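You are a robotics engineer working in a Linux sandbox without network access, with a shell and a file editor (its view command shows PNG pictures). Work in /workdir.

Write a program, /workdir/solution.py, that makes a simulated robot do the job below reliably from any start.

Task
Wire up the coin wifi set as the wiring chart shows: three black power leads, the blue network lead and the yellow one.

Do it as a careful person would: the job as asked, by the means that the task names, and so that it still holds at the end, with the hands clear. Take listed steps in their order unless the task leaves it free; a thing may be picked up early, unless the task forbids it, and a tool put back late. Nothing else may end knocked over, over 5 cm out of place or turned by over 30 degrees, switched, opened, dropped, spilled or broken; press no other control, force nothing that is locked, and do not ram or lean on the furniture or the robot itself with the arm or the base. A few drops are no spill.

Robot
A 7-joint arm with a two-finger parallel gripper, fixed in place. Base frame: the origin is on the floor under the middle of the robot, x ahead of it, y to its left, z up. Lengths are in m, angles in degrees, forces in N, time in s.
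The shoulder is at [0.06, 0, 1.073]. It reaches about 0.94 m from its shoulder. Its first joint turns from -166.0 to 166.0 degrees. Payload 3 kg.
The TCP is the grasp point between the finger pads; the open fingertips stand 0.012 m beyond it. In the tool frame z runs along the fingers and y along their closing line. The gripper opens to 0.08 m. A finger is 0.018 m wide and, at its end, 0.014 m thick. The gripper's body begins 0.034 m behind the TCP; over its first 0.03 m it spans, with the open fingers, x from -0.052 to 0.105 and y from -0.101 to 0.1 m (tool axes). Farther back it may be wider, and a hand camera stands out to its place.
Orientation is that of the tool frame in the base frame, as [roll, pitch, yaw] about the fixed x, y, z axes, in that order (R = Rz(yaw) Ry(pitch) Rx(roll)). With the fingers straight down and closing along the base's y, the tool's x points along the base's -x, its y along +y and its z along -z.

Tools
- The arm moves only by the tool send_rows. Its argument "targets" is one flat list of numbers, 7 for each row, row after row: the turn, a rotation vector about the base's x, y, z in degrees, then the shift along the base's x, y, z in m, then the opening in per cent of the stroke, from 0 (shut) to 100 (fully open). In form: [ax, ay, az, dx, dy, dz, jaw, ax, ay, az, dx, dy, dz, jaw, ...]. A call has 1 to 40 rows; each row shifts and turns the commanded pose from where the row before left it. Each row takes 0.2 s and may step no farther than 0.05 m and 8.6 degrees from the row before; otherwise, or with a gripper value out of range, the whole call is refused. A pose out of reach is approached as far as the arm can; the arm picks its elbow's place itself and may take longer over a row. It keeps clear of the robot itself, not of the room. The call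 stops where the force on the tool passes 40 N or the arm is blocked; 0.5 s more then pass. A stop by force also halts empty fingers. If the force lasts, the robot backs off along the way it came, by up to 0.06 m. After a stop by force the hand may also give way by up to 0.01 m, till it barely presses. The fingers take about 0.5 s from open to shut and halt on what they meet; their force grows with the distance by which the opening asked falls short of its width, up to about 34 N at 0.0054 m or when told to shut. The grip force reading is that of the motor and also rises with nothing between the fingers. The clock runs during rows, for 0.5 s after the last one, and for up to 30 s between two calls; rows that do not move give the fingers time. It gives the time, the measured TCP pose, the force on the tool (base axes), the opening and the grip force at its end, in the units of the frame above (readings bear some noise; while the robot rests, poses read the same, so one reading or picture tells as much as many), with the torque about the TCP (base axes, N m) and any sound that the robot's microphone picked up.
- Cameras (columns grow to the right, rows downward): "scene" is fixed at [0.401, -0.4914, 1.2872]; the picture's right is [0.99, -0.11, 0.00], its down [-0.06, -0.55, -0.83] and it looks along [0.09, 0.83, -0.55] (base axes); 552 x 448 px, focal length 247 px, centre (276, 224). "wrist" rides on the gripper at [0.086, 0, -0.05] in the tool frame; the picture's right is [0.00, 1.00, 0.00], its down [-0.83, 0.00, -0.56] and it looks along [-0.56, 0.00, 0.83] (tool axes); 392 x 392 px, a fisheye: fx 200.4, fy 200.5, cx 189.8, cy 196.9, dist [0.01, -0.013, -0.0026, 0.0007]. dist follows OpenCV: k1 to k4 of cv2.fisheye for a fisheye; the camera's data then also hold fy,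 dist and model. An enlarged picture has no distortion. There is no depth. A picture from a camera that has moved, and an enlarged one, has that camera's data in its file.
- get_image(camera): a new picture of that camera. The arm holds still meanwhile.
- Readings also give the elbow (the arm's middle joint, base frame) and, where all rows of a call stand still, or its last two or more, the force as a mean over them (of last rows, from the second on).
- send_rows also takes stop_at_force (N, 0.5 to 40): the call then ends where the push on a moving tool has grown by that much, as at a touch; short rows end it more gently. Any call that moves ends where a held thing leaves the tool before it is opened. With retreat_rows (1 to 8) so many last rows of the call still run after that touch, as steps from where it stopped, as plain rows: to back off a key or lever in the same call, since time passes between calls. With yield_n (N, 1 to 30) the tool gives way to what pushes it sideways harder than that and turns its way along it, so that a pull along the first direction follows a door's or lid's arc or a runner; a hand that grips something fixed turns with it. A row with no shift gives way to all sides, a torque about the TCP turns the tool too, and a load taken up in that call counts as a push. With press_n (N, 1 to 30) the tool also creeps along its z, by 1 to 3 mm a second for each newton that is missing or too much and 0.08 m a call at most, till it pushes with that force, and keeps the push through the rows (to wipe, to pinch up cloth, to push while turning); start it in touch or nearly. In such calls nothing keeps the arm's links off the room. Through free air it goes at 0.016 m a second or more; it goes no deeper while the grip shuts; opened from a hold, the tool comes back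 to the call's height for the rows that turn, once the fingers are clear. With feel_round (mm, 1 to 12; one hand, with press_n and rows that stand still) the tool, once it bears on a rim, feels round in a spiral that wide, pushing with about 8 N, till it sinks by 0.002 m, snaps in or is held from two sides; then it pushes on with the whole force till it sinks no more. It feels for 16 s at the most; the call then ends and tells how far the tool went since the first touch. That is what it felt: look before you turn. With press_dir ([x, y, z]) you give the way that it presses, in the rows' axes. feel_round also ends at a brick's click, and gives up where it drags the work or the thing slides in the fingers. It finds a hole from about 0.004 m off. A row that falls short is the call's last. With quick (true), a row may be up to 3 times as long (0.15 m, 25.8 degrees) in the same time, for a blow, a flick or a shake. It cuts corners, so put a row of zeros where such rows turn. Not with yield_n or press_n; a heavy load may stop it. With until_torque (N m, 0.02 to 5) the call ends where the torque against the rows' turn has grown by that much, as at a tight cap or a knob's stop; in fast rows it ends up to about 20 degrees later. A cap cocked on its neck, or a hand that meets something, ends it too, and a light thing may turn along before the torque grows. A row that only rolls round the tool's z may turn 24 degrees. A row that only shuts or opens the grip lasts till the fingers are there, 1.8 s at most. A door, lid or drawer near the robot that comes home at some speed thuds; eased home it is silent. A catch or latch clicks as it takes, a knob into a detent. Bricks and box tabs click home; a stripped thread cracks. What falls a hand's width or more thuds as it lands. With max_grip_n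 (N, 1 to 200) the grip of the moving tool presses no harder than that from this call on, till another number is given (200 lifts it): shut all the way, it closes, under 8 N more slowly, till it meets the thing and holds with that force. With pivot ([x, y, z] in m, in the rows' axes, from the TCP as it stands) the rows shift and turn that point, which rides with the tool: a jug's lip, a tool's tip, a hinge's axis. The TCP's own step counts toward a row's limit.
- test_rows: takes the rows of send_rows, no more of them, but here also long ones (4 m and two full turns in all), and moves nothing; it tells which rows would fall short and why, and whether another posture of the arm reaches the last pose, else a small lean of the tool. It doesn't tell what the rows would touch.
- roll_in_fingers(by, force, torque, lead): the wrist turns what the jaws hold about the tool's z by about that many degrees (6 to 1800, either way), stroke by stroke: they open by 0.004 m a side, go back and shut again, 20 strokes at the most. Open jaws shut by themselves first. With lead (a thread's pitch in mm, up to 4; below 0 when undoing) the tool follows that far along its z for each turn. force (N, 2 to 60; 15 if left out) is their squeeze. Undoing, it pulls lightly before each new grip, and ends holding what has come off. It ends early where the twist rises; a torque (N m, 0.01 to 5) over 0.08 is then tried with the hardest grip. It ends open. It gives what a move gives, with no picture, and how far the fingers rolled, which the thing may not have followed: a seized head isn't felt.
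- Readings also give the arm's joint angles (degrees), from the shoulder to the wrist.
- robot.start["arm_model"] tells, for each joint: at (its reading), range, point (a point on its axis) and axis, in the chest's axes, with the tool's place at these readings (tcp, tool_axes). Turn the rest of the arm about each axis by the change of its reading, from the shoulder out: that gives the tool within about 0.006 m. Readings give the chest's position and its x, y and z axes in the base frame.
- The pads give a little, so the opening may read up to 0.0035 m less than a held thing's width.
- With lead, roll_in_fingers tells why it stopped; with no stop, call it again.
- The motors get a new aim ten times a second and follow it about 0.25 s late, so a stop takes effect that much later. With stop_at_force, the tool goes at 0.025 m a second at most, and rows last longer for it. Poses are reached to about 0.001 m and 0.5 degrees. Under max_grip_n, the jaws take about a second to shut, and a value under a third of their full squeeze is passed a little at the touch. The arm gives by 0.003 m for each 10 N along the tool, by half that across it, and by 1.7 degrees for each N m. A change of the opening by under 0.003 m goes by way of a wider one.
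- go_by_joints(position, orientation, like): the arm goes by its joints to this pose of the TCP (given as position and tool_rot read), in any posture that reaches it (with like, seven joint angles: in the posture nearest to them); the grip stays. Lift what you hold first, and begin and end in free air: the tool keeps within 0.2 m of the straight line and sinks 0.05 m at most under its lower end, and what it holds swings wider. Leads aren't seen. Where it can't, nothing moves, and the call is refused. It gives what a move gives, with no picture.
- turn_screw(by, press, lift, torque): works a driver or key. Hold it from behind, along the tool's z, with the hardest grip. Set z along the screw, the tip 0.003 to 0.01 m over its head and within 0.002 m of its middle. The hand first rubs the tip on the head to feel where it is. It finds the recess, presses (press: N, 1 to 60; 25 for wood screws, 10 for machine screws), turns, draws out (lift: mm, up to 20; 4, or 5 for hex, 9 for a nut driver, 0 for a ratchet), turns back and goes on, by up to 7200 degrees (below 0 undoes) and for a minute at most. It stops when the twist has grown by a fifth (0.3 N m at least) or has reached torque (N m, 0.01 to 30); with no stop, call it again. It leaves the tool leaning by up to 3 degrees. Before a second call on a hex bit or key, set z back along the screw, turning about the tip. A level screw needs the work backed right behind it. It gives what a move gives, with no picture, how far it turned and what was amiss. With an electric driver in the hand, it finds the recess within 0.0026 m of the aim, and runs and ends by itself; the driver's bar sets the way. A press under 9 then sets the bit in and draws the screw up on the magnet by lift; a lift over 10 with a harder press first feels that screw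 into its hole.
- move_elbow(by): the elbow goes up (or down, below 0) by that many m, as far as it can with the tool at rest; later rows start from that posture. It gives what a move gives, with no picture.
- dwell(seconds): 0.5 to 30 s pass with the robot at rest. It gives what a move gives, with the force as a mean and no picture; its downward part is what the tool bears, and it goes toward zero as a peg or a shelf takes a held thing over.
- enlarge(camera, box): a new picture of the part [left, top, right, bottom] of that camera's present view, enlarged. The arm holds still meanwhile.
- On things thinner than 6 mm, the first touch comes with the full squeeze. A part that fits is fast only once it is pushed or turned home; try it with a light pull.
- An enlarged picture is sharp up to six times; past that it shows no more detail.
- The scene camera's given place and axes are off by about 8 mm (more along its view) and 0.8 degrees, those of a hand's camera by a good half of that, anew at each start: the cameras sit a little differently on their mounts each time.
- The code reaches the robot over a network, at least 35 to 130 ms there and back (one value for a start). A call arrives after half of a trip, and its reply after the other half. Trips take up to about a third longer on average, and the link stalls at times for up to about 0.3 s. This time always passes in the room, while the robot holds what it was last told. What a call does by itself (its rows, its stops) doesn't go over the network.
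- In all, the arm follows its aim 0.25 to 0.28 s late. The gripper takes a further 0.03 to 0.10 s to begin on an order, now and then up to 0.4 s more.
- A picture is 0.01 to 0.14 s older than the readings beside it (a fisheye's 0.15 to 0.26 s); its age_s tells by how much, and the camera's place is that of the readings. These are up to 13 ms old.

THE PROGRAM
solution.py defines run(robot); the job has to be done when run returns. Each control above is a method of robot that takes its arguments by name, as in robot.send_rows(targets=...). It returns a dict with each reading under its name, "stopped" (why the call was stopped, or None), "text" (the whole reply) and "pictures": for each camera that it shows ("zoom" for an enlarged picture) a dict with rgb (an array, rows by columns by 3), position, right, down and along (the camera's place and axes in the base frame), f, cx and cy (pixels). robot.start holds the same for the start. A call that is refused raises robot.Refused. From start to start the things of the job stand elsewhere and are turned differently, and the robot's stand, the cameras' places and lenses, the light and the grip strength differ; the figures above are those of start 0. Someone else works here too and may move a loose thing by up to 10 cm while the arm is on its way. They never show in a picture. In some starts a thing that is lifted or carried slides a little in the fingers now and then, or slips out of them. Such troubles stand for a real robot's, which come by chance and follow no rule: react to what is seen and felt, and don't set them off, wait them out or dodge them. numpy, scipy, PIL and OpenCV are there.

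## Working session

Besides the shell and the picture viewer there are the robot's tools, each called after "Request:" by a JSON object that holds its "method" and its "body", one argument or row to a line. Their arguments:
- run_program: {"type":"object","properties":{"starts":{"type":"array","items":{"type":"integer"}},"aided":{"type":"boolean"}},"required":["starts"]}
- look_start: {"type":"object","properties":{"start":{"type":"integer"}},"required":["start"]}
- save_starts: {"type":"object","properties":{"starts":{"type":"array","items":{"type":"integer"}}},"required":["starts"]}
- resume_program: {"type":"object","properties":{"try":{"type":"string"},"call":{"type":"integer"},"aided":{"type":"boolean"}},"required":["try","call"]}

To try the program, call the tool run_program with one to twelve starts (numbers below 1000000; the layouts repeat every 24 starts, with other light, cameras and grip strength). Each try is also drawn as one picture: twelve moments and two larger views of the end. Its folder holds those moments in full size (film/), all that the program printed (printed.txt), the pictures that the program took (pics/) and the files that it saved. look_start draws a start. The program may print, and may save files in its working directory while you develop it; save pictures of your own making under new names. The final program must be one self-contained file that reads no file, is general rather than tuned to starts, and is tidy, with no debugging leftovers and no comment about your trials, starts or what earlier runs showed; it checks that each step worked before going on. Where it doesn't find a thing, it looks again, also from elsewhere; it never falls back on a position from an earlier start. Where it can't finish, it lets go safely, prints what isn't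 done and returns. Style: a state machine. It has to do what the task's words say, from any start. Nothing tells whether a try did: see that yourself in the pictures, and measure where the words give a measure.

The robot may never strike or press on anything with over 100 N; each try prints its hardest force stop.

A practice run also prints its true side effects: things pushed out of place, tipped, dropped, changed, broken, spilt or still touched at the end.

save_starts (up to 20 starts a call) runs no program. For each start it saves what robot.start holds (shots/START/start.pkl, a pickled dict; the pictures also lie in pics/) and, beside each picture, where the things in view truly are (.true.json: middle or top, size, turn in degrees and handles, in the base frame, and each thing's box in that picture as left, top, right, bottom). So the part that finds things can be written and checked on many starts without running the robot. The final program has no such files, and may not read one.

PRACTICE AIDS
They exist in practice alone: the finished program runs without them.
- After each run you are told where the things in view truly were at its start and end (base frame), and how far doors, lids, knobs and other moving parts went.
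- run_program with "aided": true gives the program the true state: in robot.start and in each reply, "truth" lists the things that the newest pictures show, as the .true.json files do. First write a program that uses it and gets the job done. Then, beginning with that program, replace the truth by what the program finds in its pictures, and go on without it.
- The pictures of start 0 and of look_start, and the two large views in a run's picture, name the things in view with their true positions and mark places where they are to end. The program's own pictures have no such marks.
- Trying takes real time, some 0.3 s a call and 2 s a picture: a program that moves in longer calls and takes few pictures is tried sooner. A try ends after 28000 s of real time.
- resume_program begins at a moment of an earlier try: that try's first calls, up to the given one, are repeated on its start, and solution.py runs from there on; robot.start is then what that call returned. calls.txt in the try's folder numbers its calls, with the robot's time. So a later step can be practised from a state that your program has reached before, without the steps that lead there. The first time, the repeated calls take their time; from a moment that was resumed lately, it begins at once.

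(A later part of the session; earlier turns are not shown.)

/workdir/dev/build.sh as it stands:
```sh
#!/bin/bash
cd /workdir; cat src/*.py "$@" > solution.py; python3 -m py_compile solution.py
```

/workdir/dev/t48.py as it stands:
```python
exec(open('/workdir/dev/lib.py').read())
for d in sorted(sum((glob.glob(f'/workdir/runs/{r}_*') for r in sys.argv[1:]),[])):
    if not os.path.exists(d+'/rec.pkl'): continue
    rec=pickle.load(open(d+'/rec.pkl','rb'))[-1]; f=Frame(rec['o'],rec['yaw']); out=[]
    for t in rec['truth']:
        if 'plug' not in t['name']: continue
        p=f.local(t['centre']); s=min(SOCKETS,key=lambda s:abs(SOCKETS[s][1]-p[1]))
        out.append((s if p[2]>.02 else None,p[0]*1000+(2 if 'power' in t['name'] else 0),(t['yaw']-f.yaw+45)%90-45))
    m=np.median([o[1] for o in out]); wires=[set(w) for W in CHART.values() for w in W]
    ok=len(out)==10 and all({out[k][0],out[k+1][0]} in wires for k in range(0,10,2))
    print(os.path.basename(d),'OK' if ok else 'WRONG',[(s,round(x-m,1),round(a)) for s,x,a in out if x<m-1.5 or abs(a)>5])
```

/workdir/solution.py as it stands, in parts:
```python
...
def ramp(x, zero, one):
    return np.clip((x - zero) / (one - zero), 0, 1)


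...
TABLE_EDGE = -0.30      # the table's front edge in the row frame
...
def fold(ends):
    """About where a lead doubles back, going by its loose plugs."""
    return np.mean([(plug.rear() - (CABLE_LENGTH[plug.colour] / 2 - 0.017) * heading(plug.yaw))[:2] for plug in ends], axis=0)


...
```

```bash
cd /workdir && cat src/h_job.py
```

```text
# ---------------------------------------------------------------- the job

# The wiring chart: the two sockets of each lead, by its colour.
CHART = {"black": [("hub 24 V", "aerial 24 V"), ("hub 9 V", "modem 9 V"), ("hub 5 V", "timer 5 V")],
         "blue": [("modem LAN", "timer NET IN")], "yellow": [("timer NET OUT", "aerial LAN")]}
TRIES = 36                  # for each lead
HOME = -0.0135              # a plug's middle when it is fully in
CARRY_Z = 0.06
TRAIL = 0.075               # a hoisted lead lies straight once it is trailed this much farther than its cable is long
AHEAD = np.array([1.0, 0.0, 0.0])
LEANS = [(0, 0), (5, 0), (9, 0), (13, 0), (14, 8), (16, 12), (20, 14)]      # pitch and roll of the hand at ever farther sockets
DROOP = {"power": 20, "net": 14}                # how far a plug that won't go in is likely to point down
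SEATED_GRIP = np.array([0.004, 0, -0.007])      # from the TCP to the middle of a plug that is gripped in its socket

# Camera place and hand pitch for a look over the whole table.
LOOKOUTS = [((-0.15, 0.12, 0.45), -26), ((-0.21, 0.19, 0.45), -19), ((-0.19, 0.05, 0.45), -21)]

# Camera place, hand angles and devices for the pictures that fix the row and the camera's mount.
SURVEY = [((-0.20, 0.33, 0.17), (0, 15, 0), ("modem", "hub")), ((-0.15, 0.28, 0.19), (40, -15, 0), ("modem",)),
          ((-0.15, 0.28, 0.17), (-45, 0, 10), ("hub",)), ((-0.17, 0.10, 0.12), (0, 20, -15), ("hub", "timer")),
          ((-0.17, -0.06, 0.22), (30, -15, 0), ("timer",)), ((-0.17, -0.10, 0.15), (-25, 10, 15), ("timer", "aerial"))]


def seated(colour, socket):
    return Plug(colour, socket_place(socket) + HOME * AHEAD, 0, 1.0)


def other_end(socket):
    return next(b if a == socket else a for wires in CHART.values() for a, b in wires if socket in (a, b))


def shut_in(plug, socket):
    """Whether a plug in the socket would hang over this one."""
    return plug.p[0] > -0.1 and abs(plug.p[1] - SOCKETS[socket][1]) < 0.035


def peril(plug):
    """From 0 to 2: how surely a plug and its half of the lead would slide over the table's edge if left alone."""
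    return ramp(fold([plug])[0], TABLE_EDGE + 0.01, TABLE_EDGE - 0.01) * (1 + ramp(plug.p[0], TABLE_EDGE + 0.1, TABLE_EDGE + 0.02))


class Step:
    """One thing to do with a lead: the state that begins it, the plug, its mate and where the plug is to go."""

    def __init__(self, cost, state, plug, mate, grasp, socket=None):
        self.cost, self.state, self.plug, self.mate, self.grasp, self.socket = cost, state, plug, mate, grasp, socket
        self.fold = fold([plug])            # what the cable swings about
        self.askew = False                  # whether a network plug turned out not to lie flat
        self.droop = 0                      # how far the plug's tip is taken to point down in the fingers
        self.line = None                    # the course of a lead that is pinched
        self.landing = None                 # where the mate is to lie if the lead is hoisted
        self.shunned = np.zeros((0, 2))     # places that the plug has to keep away from


class Job:
    """A state machine: each state is a method that returns the next one, or None at the end."""

    def __init__(self, robot):
        self.arm, self.pairing = Arm(robot), Pairing()
        self.plugged, self.loose = {}, []           # plugs by their socket, and those on the table
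        self.doubtful, self.felt = [], []           # sockets to be checked by touch, and those that were
        self.depths = {}                            # how deep the plugs showed in their sockets once they were home
        self.failures, self.pinches = [], []        # plugs that could not be taken, and spots that were pinched
        self.unplugged = []                         # sockets that were emptied again
        self.rollers = {colour: itertools.cycle((self.straighten, self.bend, self.unplug)) for colour in CHART}
        self.tries = {wire: 0 for wires in CHART.values() for wire in wires}
        self.idle_looks = self.uncoverings = 0
        self.sheet = self.step = self.held = None

    # ------------------------------------------------ helpers

    def room(self):
        return Room(self.plugged.values())

    def plugs(self):
        return [*self.plugged.values(), *self.loose]

    def pairs(self, colour):
        """The two plugs of each lead of a colour; None stands for one that isn't seen."""
        if colour == "black":
            return self.pairing.pairs()
        return [([plug for plug in self.plugs() if plug.colour == colour] + [None, None])[:2]]

    def mate(self, plug):
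        return next((a if b is plug else b for a, b in self.pairs(plug.colour) if plug in (a, b)), None)

    def empty(self, wire):
        return [socket for socket in wire if socket not in self.plugged]

    def pose_at(self, socket, held=SEATED_GRIP):
        """The hand's place and angles with a plug in the socket: upright, or leaning towards the shoulder to reach it."""
        p = socket_place(socket) + HOME * AHEAD
        side = np.sign(p[1] - self.arm.frame.local(SHOULDER)[1]) * (SOCKETS[socket][0] == "power")
        for pitch, roll in LEANS:
            angles = np.array([0, pitch, side * roll], float)
            if self.arm.reaches(p - SEATED_GRIP, angles):
                break
        return p - turn(AHEAD, angles[2]) @ held, angles

    def pitch_at(self, socket):
        return self.pose_at(socket)[1][1]

    def has_crept(self, socket):
        """Whether a pull on its cable has drawn a plug out a little since it was pushed home."""
        depth = depth_in_socket(self.sheet, self.plugged[socket])
        self.depths[socket] = min(max(self.depths.get(socket, depth), depth), 0)
        return depth < self.depths[socket] - 0.0014

    def has_failed(self, plug):
        """How often a plug could not be taken from where it lies."""
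        return sum(old.offset(plug) < 0.01 for old in self.failures)

    def plan_grasp(self, plug, pitch=0.0):
        grasp = plan_grasp(self.sheet, relief(self.sheet, plug, self.plugs()), self.room(), self.arm, plug, pitch)
        if grasp:
            grasp.cost += REMEDY_COST * self.has_failed(plug)
        return grasp

    def grasps(self, plugs, limit):
        """The grasps of those plugs that have one which costs less than the limit."""
        return {plug: grasp for plug in plugs for grasp in [self.plan_grasp(plug)] if grasp and grasp.cost < limit}

    def plan_pinch(self, plug, mate):
        """A step that moves a plug by its cable, pinched as near to the plug as the fingers have room; or None."""
        line, heights = course(self.sheet, plug, mate, self.plugs()), relief(self.sheet, plug, self.plugs())
        colour, room, best = (plug or mate).colour, self.room(), None
        spots = range(int((PLUG_LENGTH + 0.018) / STRIDE), min(len(line) - 4, int(0.75 * CABLE_LENGTH[colour] / STRIDE)))
        for opening, k in itertools.product(PINCHES if self.idle_looks else [min(PINCHES)], spots):
            cost = 15 * (k * STRIDE - PLUG_LENGTH) + 3 * sum(np.linalg.norm(line[k] - old) < 0.02 for old in self.pinches)
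            if not best or PINCH_COST[KIND[colour]] + PINCHES[opening] + cost < best.grasp.cost:
                yaw = bearing(line[k - 3] - line[k + 3])
                grasp = pinch_at(self.sheet, heights, room, self.arm, colour, line[k], yaw, opening)
                if grasp:
                    grasp.cost += cost
                    best = Step(0.9, self.pinch, plug or Plug(colour, np.r_[line[8], PLUG_Z], 0), mate, grasp)
                    best.line = line
        return best

    def plan_landing(self, step, plug, pivot, radius, margin=0.06, reach=0.72, taut=False):
        """Where a plug is best laid down in this step, out of the way of the leads that come before its own."""
        shunned = [step.shunned]
        for colour in itertools.takewhile(plug.colour.__ne__, CHART):
            for a, b in filter(self.empty, CHART[colour]):
                shunned += [np.linspace(stub(a), stub(b), 20) - [out, 0] for out in (0.02, 0.06, 0.1)]
        tethers = [(self.arm.frame.local(SHOULDER), 0, reach)]
        if taut:
            tethers.append((pivot, radius - 0.005, radius + 0.005))
        elif step.mate in self.plugged.values():
            tethers.append((step.mate.p, 0, CABLE_LENGTH[plug.colour] - 0.02))
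        others = [p for p in self.loose if p is not step.plug and (p is not step.mate or plug is step.plug)]
        heights = relief(self.sheet, step.plug, self.plugs())
        return plan_landing(self.sheet, heights, plug, pivot, radius, margin, tethers, others, np.vstack(shunned))

    def plan_hoist(self, step):
        """The step, made to lift the whole lead by its plug and lay it out afresh."""
        length, near = CABLE_LENGTH[step.plug.colour], Plug(step.plug.colour, np.r_[stub(other_end(step.socket)), PLUG_Z], 0)
        pivot, margin = stub(step.socket) - [0.06, 0], 0.12 if near.kind == "power" else 0.08
        step.landing = self.plan_landing(step, near, pivot, 0.82 * length, margin, min(1.15 - length, 0.72))
        step.cost = 0.1 * (step.grasp.cost - step.landing.score)
        return step

    def plan_unplug(self, plug, mate):
        socket = next(name for name, inside in self.plugged.items() if inside is plug)
        grasp = Grasp(7 + 3 * self.unplugged.count(socket), *self.pose_at(socket), 2 * HALF_WIDTH[plug.kind] + 0.01)
        return Step(0, self.unplug, plug, mate, grasp, socket)

    def travel(self, p, angles, height=0.085, arch=0.0, step=0.035, **options):
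        arm = self.arm
        angles = np.r_[arm.wrist_yaw(p, angles[0]), angles[1:]]
        for _ in range(3):
            stops = self.room().route((arm.p, arm.angles), (p, angles), arm.opening, height, arch)
            if arm.send(arm.rows(stops, step), **options) or arm.stopped:
                break
            arm.move(np.r_[min(arm.p[0], -0.1), arm.p[1], max(arm.p[2], 0.13)], (arm.angles[0], 0, 0), stop_at_force=5)
            if arm.p[2] > 0.08:
                arm.relax()
        return not arm.stopped and np.linalg.norm(arm.p - p) < 0.01

    def carry_to(self, p, yaw, **options):
        """Take what is held there in an arch, so that its cable swings over the other leads."""
        angles, arch = (yaw, self.step.grasp.angles[1], 0), 0.2 * CABLE_LENGTH[self.step.plug.colour]
        return self.travel(p, angles, CARRY_Z, arch, 0.02, **options)

    def point_camera(self, place, angles):
        self.travel(np.array(place) - hand_axes(*angles) @ CAMERA, angles)
        if self.arm.p[2] > 0.3:
            self.arm.relax()
        return self.arm.look()

    def close_up(self, grasp):
        """A sheet of the table round a grasp, seen from just above it."""
        arm, room, angles = self.arm, self.room(), np.array([grasp.angles[0], 0, 0])
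        arm.opening = grasp.opening
        for ahead in (0.045, 0.02, 0.0):
            p = np.r_[(grasp.p + ahead * heading(angles[0]))[:2], 0.085]
            if room.lowest(p, angles, arm.opening) < 0.07:
                break
        self.travel(p, angles)
        view = arm.zoom(arm.look(), np.r_[grasp.p[:2], PLUG_Z] + block(-0.05, 0.05, 0.05, 0) @ turn(UP, angles[0]).T)
        return Sheet([view], arm.frame, grasp.p[:2] - 0.07, grasp.p[:2] + 0.07, 0.0004)

    def come_down(self, grasp):
        """Lower the open fingers into a grasp; False if something is in the way."""
        arm, above = self.arm, grasp.p + 0.014 * UP
        arm.opening, angles = grasp.opening, np.r_[arm.wrist_yaw(above, grasp.angles[0]), grasp.angles[1:]]
        if not (self.travel(above + 0.012 * UP, angles, height=0.07) and arm.settle(above, angles)):
            return False
        if abs(arm.angles - angles).max() > 3:
            return False
        if arm.move(grasp.p, angles, step=0.0012, stop_at_force=3) and np.linalg.norm(grasp.p - arm.p) > 0.0006:
            arm.move(grasp.p, angles, stop_at_force=3)
        reached = arm.p[2] < grasp.top
        if reached and (arm.stopped or arm.force[2] > 2):
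            arm.move(arm.p + 0.0007 * UP)
        return reached

    def shut_on_plug(self):
        """Shut lightly, and squeeze only if the plug alone is between the fingers."""
        arm, step = self.arm, self.step
        arm.grip(0, 8)
        widest = 0.0132 if step.plug.kind == "power" else 0.0162 if step.grasp.cost > 1 else 0.019
        if 0.009 < arm.gap < widest:
            arm.grip(0)
        step.askew = step.plug.kind == "net" and not 0.0126 < arm.gap < 0.0158
        return 0.009 < arm.gap < widest

    def shed(self, end):
        """Tip the held plug's tail (1) or its tip (-1) down, so that a cable that lies across it slides off."""
        arm, sign = self.arm, -end if self.step.grasp.backwards else end
        p = np.r_[min(arm.p[0], -0.1), arm.p[1], 0.12]
        if self.travel(p, (np.clip(arm.angles[0], *(arm.wrist_middle(p) + np.array([-130, 130]))), 0, 0), CARRY_Z, step=0.015):
            for pitch in (55, 40, 25):
                tipped, level = (arm.angles[0], sign * pitch, 0), (arm.angles[0], 0, 0)
                room = arm.reaches(p, tipped) and self.room().lowest(p, tipped, arm.gap) < p[2] - 0.01
                if room and arm.can_follow([(p, tipped), (p, level)]):
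                    arm.move(p, tipped)
                    arm.rest(1.0)
                    arm.move(p, level)
                    break

    def stretch(self, slope):
        """Draw the held plug away from its plugged mate until the cable pulls back, and let it go just over the table."""
        arm, step, length = self.arm, self.step, CABLE_LENGTH[self.step.plug.colour] + 0.02
        step.fold = step.mate.rear()[:2]
        yaw = self.plan_landing(step, step.plug, step.fold, length, margin=0.05, taut=True).yaw
        root, way = np.r_[step.fold, 0.05], unit(heading(yaw) + slope * UP)
        if not (self.carry_to(root + (length - 0.1) * way, yaw, stop_at_force=6)
                and arm.move(root + (length - 0.035) * way, step=0.005, stop_at_force=3)):
            return False
        for _ in range(9):
            arm.press(way, 3.5, 10)
            if arm.force @ way < -2.5 or (arm.p - root) @ way > length + 0.02:
                break
        arm.move(np.r_[step.fold, 0.026] + ((arm.p - root) @ way - 0.008) * heading(yaw), step=0.005, stop_at_force=4)
        if arm.p[2] > 0.06:
            return False
        self.let_go(0.03)
        return True

    def holding(self):
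        return self.arm.gap > 0.007

    def let_go(self, opening):
        """Open so far, rise clear of the devices and open fully, so that nothing rides along."""
        arm = self.arm
        arm.grip(opening)
        arm.move(np.r_[arm.p[:2], max(arm.p[2], 0.075)], step=0.012)
        arm.grip(STROKE)

    # ------------------------------------------------ finding things

    def find_devices(self):
        arm = self.arm
        views = [View(picture) for picture in arm.reply["pictures"].values()]
        arm.move(np.r_[arm.p[:2], 1.1])
< truncated lines 278-409 >
            if grasps.get(plug) and grasps[plug].cost <= limit and (mate or self.idle_looks):
                pitch = self.pitch_at(socket)
                grasp = self.plan_grasp(plug, pitch) if pitch else None
                if not grasp or grasp.cost > limit + 1:
                    grasp = grasps[plug]
                cost = 0.15 * grasp.cost + 0.7 * (grasp.angles[1] < pitch) + self.harm(plug, mate, socket)
                step = Step(cost, self.make_way, plug, mate, grasp, socket)
                stuck = not mate or mate in grasps and mate.p[0] > -0.1 and (
                    not grasps[mate] or grasps[mate].cost > 8 or shut_in(mate, socket))
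                steps.append(self.plan_hoist(step) if stuck else step)
        return steps

    def harm(self, plug, mate, socket):
        """How much plugging this in would cover or drag the plugs that are still loose."""
        leg = Leg([p for p in (plug, mate) if p in self.loose], socket)
        legs, cost = [leg], 0.0
        if mate in self.loose:
            legs.append(Leg([plug, mate], other_end(socket)))
            cost += 1.5 * leg.covers(mate) + 15 * leg.pull + 0.5 * (leg.swing(plug) > leg.swing(mate))
            cost += 5 * (mate.p[0] - plug.p[0]) + 4 * max(peril(mate) - max(peril(plug), 1.4), 0)
        for leg, p in itertools.product(legs, (p for p in self.loose if p not in (plug, mate))):
            cost += 1.5 * leg.covers(p) + 0.5 * leg.covers(p, 0.27) if p.colour == plug.colour else 0.4 * leg.covers(p)
        return cost

    def make_way(self):
        """First lay a plug of another lead aside, if the next step would leave that lead with no end to take it by."""
        step = self.step
        for colour in CHART:
            for pair in self.pairs(colour):
                ends = sorted((plug for plug in pair if plug in self.loose), key=lambda plug: plug.p[0])
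                if step.plug in pair or not any(shut_in(plug, step.socket) for plug in ends):
                    continue
                grasps = self.grasps(ends, 8)
                if grasps and all(shut_in(plug, step.socket) for plug in grasps):
                    plug = min(grasps, key=lambda plug: grasps[plug].cost)
                    self.step = Step(0, None, plug, self.mate(plug), grasps[plug])
                    self.step.shunned = Leg([step.plug], step.socket).line
                    return self.approach
        return self.approach

    # ------------------------------------------------ bringing a plug into the open

    def pinch(self):
        """Look at the cable from close by, and pinch it lightly."""
        arm, step = self.arm, self.step
        self.pinches.append(step.grasp.p[:2])
        sheet, flip = self.close_up(step.grasp), 180 * step.grasp.backwards
        xy, yaw = fit_cable(sheet, step.plug.colour, step.grasp.p[:2], step.grasp.angles[0] - flip)
        grasp = pinch_at(sheet, relief(sheet, None, []), self.room(), arm, step.plug.colour, xy, yaw, step.grasp.opening)
        if not grasp:
            return self.choose
        step.grasp = grasp
        for _ in range(3 if self.come_down(grasp) else 0):
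            arm.grip(0.002)
            if 0.0024 < arm.gap < 0.36 * grasp.opening:
                return self.shift
            arm.grip(grasp.opening)
        self.let_go(grasp.opening + 0.002)
        return self.scan

    def shift(self):
        """Draw the plug out backwards and up, and lay it on a free place."""
        arm, step, line = self.arm, self.step, self.step.line
        k = np.linalg.norm(line - arm.p[:2], axis=1).argmin()
        ahead, pivot, yaw = k * STRIDE - PLUG_LENGTH / 2, line[:k + 60][-1], arm.angles[0] - 180 * step.grasp.backwards
        laid = self.plan_landing(step, step.plug, pivot, ahead + np.linalg.norm(line[k] - pivot))
        angles, end = (laid.yaw + 180 * step.grasp.backwards, 0, 0), laid.p - ahead * heading(laid.yaw) + 0.011 * UP
        top = np.r_[(laid.p - min(ahead, 0.05) * heading(laid.yaw))[:2], 0.04 + 0.9 * min(ahead, 0.3)]
        if step.mate in self.plugged.values():
            held, leash = step.mate.rear(), CABLE_LENGTH[step.plug.colour] - ahead - 0.02
            top, end = (held + (p - held) * min(leash / np.linalg.norm(p - held), 1) for p in (top, end))
        back = arm.p - 0.035 * heading(yaw) + 0.035 * UP
        back[0] = min(back[0], max(arm.p[0], -0.11))
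        done = (arm.move(back, step=0.005, stop_at_force=5) and self.travel(top, angles, top[2], step=0.01, stop_at_force=5)
                and self.room().free([(arm.p, arm.angles), (end, arm.angles)], arm.opening)
                and arm.move(end, step=0.01, stop_at_force=4))
        if not done:
            arm.move(np.r_[arm.p[:2], max(0.02, self.room().lowest(arm.p, arm.angles, 0.02))], step=0.01, stop_at_force=4)
        self.pairing.moved(step.plug, laid if done else None)
        self.let_go(arm.gap + 0.012)
        return self.scan

    # ------------------------------------------------ moving a plug by its body

    def approach(self):
        """Look at the plug again from close by, and plan its grasp from that."""
        step, plug = self.step, self.step.plug
        sheet = self.close_up(step.grasp)
        seen = fit_plug(sheet, plug, 0.011, 12)
        if seen.score < 0.3 or seen.offset(plug) > 0.013:
            self.failures.append(plug)
            return self.scan
        others = [Plug(p.colour, p.p + seen.p - plug.p, p.yaw) for p in self.plugs() if p is not plug]
        grasp = plan_grasp(sheet, relief(sheet, seen, [seen, *others]), self.room(), self.arm, seen, step.grasp.angles[1])
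        if not grasp or grasp.cost > max(step.grasp.cost + 3, REMEDY_COST):
            self.failures.append(plug)
            return self.choose
        plug.p, plug.yaw, step.grasp = seen.p, seen.yaw, grasp
        return self.take

    def take(self):
        arm, step, plug = self.arm, self.step, self.step.plug
        self.pairing.moved(plug, plug)
        if not (self.come_down(step.grasp) and self.shut_on_plug()):
            return self.give_up
        ready, roller = step.socket and not step.grasp.backwards, self.hoist
        if ready and step.askew:
            if step.mate in self.plugged.values():
                roller = next(self.rollers[plug.colour])
                if roller == self.unplug:
                    self.let_go(step.grasp.opening)
                    self.step = self.plan_hoist(self.plan_unplug(step.mate, plug))
                    return self.unplug
            elif not self.has_failed(plug):
                return self.give_up
        self.held = np.array([(plug.p - arm.p) @ heading(plug.yaw), 0, (plug.p[2] - arm.p[2]) / heading(arm.angles[2])[0]])
        arm.move(np.r_[arm.p[:2], 0.035], step=0.006)
        heights = relief(self.sheet, plug, self.plugs())
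        for end, stretch in ((-1, (0.006, 0.036)), (1, (-0.09, -0.012))):
            if lies_across(self.sheet, heights, plug, *stretch):
                self.shed(end)
        if not self.holding():
            return self.give_up
        if ready and step.askew:
            return roller
        if ready and step.grasp.angles[1] >= self.pitch_at(step.socket):
            return self.hoist if step.landing else self.carry
        return self.hoist if step.landing and not (step.socket or step.grasp.backwards) else self.lay_down

    def give_up(self):
        """Leave the plug where it lies, and think the less of that grasp."""
        self.failures.append(self.step.plug)
        self.let_go(self.step.grasp.opening)
        return self.scan

    def unplug(self):
        """Draw a plug out of its socket, since that is the wrong one or since its mate can't be reached."""
        arm, step, self.held = self.arm, self.step, SEATED_GRIP
        socket = self.plan_unplug(step.plug, step.mate).socket
        self.unplugged.append(socket)
        if not (self.come_down(step.grasp) and self.shut_on_plug() and arm.move(np.r_[-0.05, arm.p[1:]], step=0.002)):
            self.let_go(step.grasp.opening)
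            return self.scan
        del self.plugged[socket]
        arm.heard = arm.heard.replace("pop", "", 1)
        return self.hoist if step.landing else self.lay_down

    def hoist(self):
        """Lift the plug until its whole lead hangs free, and trail that out so that the mate lies flat on a free place."""
        arm, step, length = self.arm, self.step, CABLE_LENGTH[self.step.plug.colour]
        landing, height = step.landing or self.plan_hoist(step).landing, length + 0.06
        foot, end = np.array([-0.17, np.clip(arm.p[1], -0.2, 0.3), 0.14]), landing.p - 0.8 * length * heading(landing.yaw)
        end = np.array([min(end[0], -0.12), end[1], 0.55 * height])
        yaw = wrap(landing.yaw + 180)
        yaw -= 90 * np.sign(yaw) * step.askew
        if not (self.carry_to(foot, yaw) and arm.move(np.r_[foot[:2], height], stop_at_force=5) and self.holding()):
            arm.move(foot, step=0.02)
            return self.lay_down
        arm.move(np.r_[(landing.p + 0.06 * heading(yaw))[:2], height], step=0.012)
        arm.rest(3.0)
        arm.move(end, step=0.012)
        self.pairing.moved(step.mate, landing)
        step.fold = (landing.p + end)[:2] / 2
        if step.askew or not self.holding():
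            return self.lay_down
        return self.carry if step.socket else self.lay_aside

    def lay_aside(self):
        """Trail the hoisted lead on until it lies straight on its strip of the table."""
        landing, span = self.step.landing, CABLE_LENGTH[self.step.plug.colour] + TRAIL
        end = landing.p - span * heading(landing.yaw) + 0.03 * UP
        return self.put_down if self.arm.move(end, step=0.008, stop_at_force=5) else self.lay_down

    def straighten(self):
        """Pull the lead straight from its plugged end, so that its own twist rolls the plug flat once it is let go."""
        return self.scan if self.stretch(0.0) else self.lay_down

    def bend(self):
        """Pull the lead steeply up from its plugged end, so that a bend at the boot rolls the plug flat once it is let go."""
        return self.scan if self.stretch(1.7) else self.lay_down

    def carry(self):
        arm, (before, angles) = self.arm, self.pose_at(self.step.socket, self.held + 0.02 * AHEAD)
        angles[1] = min(angles[1] + self.step.droop, 27)
        if self.carry_to(np.r_[-0.075, before[1], CARRY_Z], 0):
            if arm.move(before, angles, step=0.008) and arm.settle(before, angles) and self.holding():
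                return self.insert
        return self.lay_down

    def insert(self):
        """Push the plug in, feeling for the hole if need be, until it snaps home."""
        arm, snaps = self.arm, self.arm.heard.count("snap")
        arm.move(arm.p + 0.027 * AHEAD, step=0.0015, stop_at_force=16)
        for spiral in (4, 7):
            if arm.heard.count("snap") == snaps and self.holding():
                arm.press(AHEAD, 18, 10, feel_round=spiral)
        return self.try_hold if arm.heard.count("snap") > snaps else self.withdraw

    def try_hold(self):
        """A plug that is home stands a light pull."""
        arm, x = self.arm, self.arm.p[0]
        arm.press(-AHEAD, 3, 5)
        if arm.p[0] < x - 0.005 or not self.holding():
            return self.withdraw
        arm.move(arm.p + 0.008 * AHEAD, step=0.001, stop_at_force=14)
        return self.leave_in

    def withdraw(self):
        """Back off. A kink may have held the plug's tail up on the table, so it is tried once more with its tip raised."""
        self.arm.move(np.r_[-0.05, self.arm.p[1:]], step=0.005)
        if not self.holding():
            return self.leave_in
        if not self.step.droop:
            self.step.droop = DROOP[self.step.plug.kind]
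            self.held = self.held + np.radians(self.step.droop) * np.array([0.0045, 0, 0.0115])
            return self.carry
        return self.lay_down

    def leave_in(self):
        """Leave the plug in its socket; one that has slipped from the fingers there is to be felt for."""
        step = self.step
        self.plugged[step.socket] = seated(step.plug.colour, step.socket)
        self.pairing.moved(step.plug, self.plugged[step.socket])
        self.depths.pop(step.socket, None)
        if not self.holding():
            self.doubtful.append(step.socket)
        self.let_go(2 * HALF_WIDTH[step.plug.kind] + 0.008)
        return self.check_socket if self.doubtful else self.scan

    def lay_down(self):
        """Take the plug to a free place, from where it can be taken afresh."""
        step, plug = self.step, self.step.plug
        if self.holding():
            plug.p = np.r_[self.arm.p[:2], PLUG_Z]
            laid = self.plan_landing(step, plug, step.fold, np.linalg.norm(plug.p[:2] - step.fold))
            self.carry_to(laid.p + 0.03 * UP, laid.yaw + 180 * step.grasp.backwards)
        return self.put_down

    def put_down(self):
        arm, plug, flip = self.arm, self.step.plug, 180 * self.step.grasp.backwards
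        if self.holding():
            arm.move(np.r_[arm.p[:2], PLUG_Z + 0.001 - self.held[2]], step=0.002, stop_at_force=3)
        self.pairing.moved(plug, Plug(plug.colour, np.r_[arm.p[:2], PLUG_Z], arm.angles[0] + flip) if self.holding() else None)
        self.let_go(0.024)
        return self.scan

    def check_socket(self):
        """Feel for a plug that may have been pulled out, and push it home if it is there."""
        arm, plug, self.held = self.arm, self.plugged[self.doubtful.pop()], SEATED_GRIP
        step = self.step = self.plan_unplug(plug, self.mate(plug))
        self.felt.append(step.socket)
        del self.plugged[step.socket]
        reached = self.come_down(step.grasp)
        if reached and self.shut_on_plug():
            if step.socket not in self.depths:
                return self.insert
            arm.press(AHEAD, 18, 10, feel_round=4)
            return self.try_hold
        if not reached or self.holding():
            self.plugged[step.socket] = plug
        else:
            self.pairing.moved(plug, None)
        self.let_go(step.grasp.opening)
        return self.check_socket if self.doubtful else self.scan

    def break_off(self):
        """Put down whatever is held, and get clear of it."""
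        arm = self.arm
        if arm.opening < 0.005:
            arm.move(np.r_[min(arm.p[0], -0.1), arm.p[1:]], step=0.005)
            arm.move(np.r_[arm.p[:2], 0.02], (arm.angles[0], 0, 0), stop_at_force=3)
        self.let_go(0.024)
        return self.finish

    def finish(self):
        for colour, wires in CHART.items():
            for a, b in filter(self.empty, wires):
                print(f"Not done: the {colour} lead from {a} to {b}.")


def run(robot):
    job = Job(robot)
    state = job.find_devices
    while state:
        try:
            state = state()
        except robot.Refused as refusal:
            print("The robot refused a call:", refusal)
            state = job.finish if state == job.break_off else job.break_off
```

```bash
cd /workdir && python3 - <<'E'
p='src/h_job.py'
s=open(p).read()
old="""    return ramp(fold([plug])[0], TABLE_EDGE + 0.01, TABLE_EDGE - 0.01) * (1 + ramp(plug.p[0], TABLE_EDGE + 0.1, TABLE_EDGE + 0.02))
"""
new="""    overhang = ramp(fold([plug])[0], TABLE_EDGE + 0.01, TABLE_EDGE - 0.01)
    return overhang * (1 + ramp(plug.p[0], TABLE_EDGE + 0.1, TABLE_EDGE + 0.02))
"""
assert old in s
open(p,'w').write(s.replace(old,new))
E
dev/build.sh && cp solution.py old/clean_o.py && wc solution.py && grep -n "print(\|open(\|imwrite\|truth\|pickle\|import" solution.py; python3 -m pyflakes solution.py 2>&1 | head; sed -n 275,412p src/h_job.py
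```

```text
 1751 11338 91609 solution.py
2:import itertools
4:import cv2
5:import numpy as np
6:from scipy import ndimage
7:from scipy.optimize import least_squares, minimize
8:from scipy.spatial import cKDTree
9:from scipy.spatial.transform import Rotation as Rot
1342:        print("The coin wifi set was not found.")
1359:        print("The sockets were not found.")
1740:                print(f"Not done: the {colour} lead from {a} to {b}.")
1750:            print("The robot refused a call:", refusal)
python3.13: No module named pyflakes
    def find_devices(self):
        arm = self.arm
        views = [View(picture) for picture in arm.reply["pictures"].values()]
        arm.move(np.r_[arm.p[:2], 1.1])
        for way in (45, 0, -45, 20, 80, None):
            row, misfit = find_row(views)
            if misfit < 0.7:
                arm.move(row.world([-0.2, 0.1, 0.35]), (row.yaw, 0, 0))
                row, misfit = find_row([arm.look()])
                if misfit < 0.45:
                    arm.work_in(row)
                    return self.survey
            if way is not None:
                arm.move(0.4 * heading(way) + 1.15 * UP, (way, 15, 0))
                views = [arm.look()]
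        print("The coin wifi set was not found.")
        return self.finish

    def survey(self):
        arm, sightings = self.arm, []
        for nearer in (0.0, 0.02, -0.02):
            for place, angles, devices in SURVEY:
                wide = self.point_camera(place + nearer * UP, angles)
                for device in devices:
                    expected = {name: socket_place(name) for name in SOCKETS if name.startswith(device)}
                    view = arm.zoom(wide, np.vstack([p + block(0, 0, 0.025, 0.02) for p in expected.values()]))
                    sightings += [(view, *found) for found in find_sockets(view, arm.frame, expected, 0.025).items()]
            if len(sightings) >= 10:
                row, arm.mount, miss = adjust(sightings, arm.frame)
                arm.work_in(row)
                if len({name.split()[0] for (_, name, _), m in zip(sightings, miss) if m < 0.6}) >= 3 and np.median(miss) < 0.5:
                    return self.scan
        print("The sockets were not found.")
        return self.finish

    def scan(self):
        """Look over the whole table, from another place each time that a look has led to nothing."""
        arm, (place, pitch) = self.arm, LOOKOUTS[self.idle_looks % len(LOOKOUTS)]
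        wide = self.point_camera(place, (0, pitch, 0))
        tiles = [arm.zoom(wide, [x, y, 0] + block(-0.11, 0.11, 0.116, 0))
                 for y in place[1] + 0.216 * np.arange(-2, 3) for x in (-0.225, -0.08)]
        self.sheet = Sheet(tiles, arm.frame, (TABLE_EDGE - 0.01, place[1] - 0.54), (0.005, place[1] + 0.54), 0.0006)
        pops, arm.heard = arm.heard.count("pop"), ""
        if pops:
            self.felt.clear()
        bare = [socket for socket, plug in self.plugged.items()
                if socket not in self.felt and fit_plug(self.sheet, plug, 0.006, 6).score < 0.05]
        self.doubtful = [socket for socket in self.plugged
                         if self.has_crept(socket) and self.felt.count(socket) < 3 or socket in bare or pops > len(bare)]
        return self.check_socket if self.doubtful else self.sort_out

    def sort_out(self):
        """Find the loose plugs, and which of the black ones belong together."""
        self.loose = []
        for colour, wires in CHART.items():
            taken = [plug for plug in self.plugged.values() if plug.colour == colour]
            if len(taken) < 2 * len(wires):
                self.loose += find_plugs(self.sheet, colour, 2 * len(wires) - len(taken), taken)
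        if any(map(self.empty, CHART["black"])):
            self.pairing.update(self.sheet, self.plugs())
            return self.uncover
        return self.choose

    # ------------------------------------------------ deciding

    def uncover(self):
        """The short yellow lead would be caught up in a black one that it lies on, so it is first laid aside."""
        pairs = [pair for pair in self.pairs("black") if all(plug in self.loose for plug in pair)]
        if self.uncoverings >= 2 or any(peril(plug) > 0.5 for pair in pairs for plug in pair):
            return self.choose
        lines = (course(self.sheet, *pair, self.plugs()) for pair in pairs)
        if not any(self.sheet.at(self.sheet.ink["yellow"], line[None]).max() > 0.6 for line in lines):
            return self.choose
        grasps = self.grasps([plug for plug in self.loose if plug.colour == "yellow"], REMEDY_COST)
        if not grasps:
            return self.choose
        plug = min(grasps, key=lambda plug: grasps[plug].cost)
        step = self.step = Step(0, None, plug, self.mate(plug), grasps[plug])
        hooked = self.uncoverings or underpasses(self.sheet, plug, step.mate, self.plugs()) > 1
        step.landing = plan_strip(self.sheet, "yellow", CABLE_LENGTH["yellow"] + TRAIL, hooked)
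        self.uncoverings += 1
        return self.approach

    def choose(self):
        """Go on with the first colour that is open; only if a second look brings no way to do so, turn to a later one."""
        colours = [c for c, wires in CHART.items() if any(self.empty(w) and self.tries[w] < TRIES for w in wires)]
        for colour in colours if self.idle_looks else colours[:1]:
            steps = [(step.cost - self.urgency(pair), step, wire)
                     for pair, wire in self.share_out(colour) for step in self.steps(pair, wire)]
            if steps:
                _, self.step, wire = min(steps, key=lambda option: option[0])
                self.tries[wire], self.idle_looks = self.tries[wire] + 1, 0
                return self.step.state
        self.idle_looks += 1
        return self.scan if colours and self.idle_looks < len(LOOKOUTS) else self.finish

    def urgency(self, pair):
        """A lead that may slide off the table comes first; then one that is begun, so that leads don't get woven together."""
        return 5 * max((peril(plug) for plug in pair if plug in self.loose), default=0) + 3 * any(
            plug in self.plugged.values() for plug in pair)

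    def share_out(self, colour):
        """Give each lead of a colour the two sockets that it reaches with the least dragging."""
        def misfit(pair, wire):
            inside = {socket for socket, plug in self.plugged.items() if plug in pair}
            ends = [plug for plug in pair if plug in self.loose]
            if inside or not ends:
                return 10 * len(inside - set(wire))
            near, far = sorted(Leg(ends, socket).pull for socket in wire)
            return 3 * near + far

        pairs = self.pairs(colour)
        return zip(pairs, min(itertools.permutations(CHART[colour]), key=lambda wires: sum(map(misfit, pairs, wires))))

    def steps(self, pair, wire):
        """The ways to bring one lead on: to plug in one of its ends, or else to bring one into the open."""
        if self.tries[wire] >= TRIES:
            return []
        ends = [(plug, mate) for plug, mate in (pair, pair[::-1]) if plug in self.loose or mate and not plug and self.idle_looks]
        unplugs = [self.plan_unplug(plug, mate) for plug, mate in (pair, pair[::-1]) if plug in self.plugged.values()]
        for step in unplugs:
            if step.socket not in wire:
                step.cost, step.socket = -1, None
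                return [step]
        if not (ends and self.empty(wire)):
            return []
        grasps = {plug: self.plan_grasp(plug) for plug, _ in ends if plug}
        limit = max(REMEDY_COST, min((grasp.cost for grasp in grasps.values() if grasp), default=np.inf))
        if limit > REMEDY_COST:
            remedies = [self.plan_pinch(*end) for end in ends] + unplugs
            remedies = [step for step in remedies if step and step.grasp.cost < limit]
            if remedies:
                step = min(remedies, key=lambda step: step.grasp.cost)
                return [self.plan_hoist(step) if step.socket else step]
        steps = []
        for (plug, mate), socket in itertools.product(ends, self.empty(wire)):
            if grasps.get(plug) and grasps[plug].cost <= limit and (mate or self.idle_looks):
                pitch = self.pitch_at(socket)
```

```bash
cd /workdir && python3 dev/t48.py 56 2>&1 | tail -15
```

```text
(no output)
```

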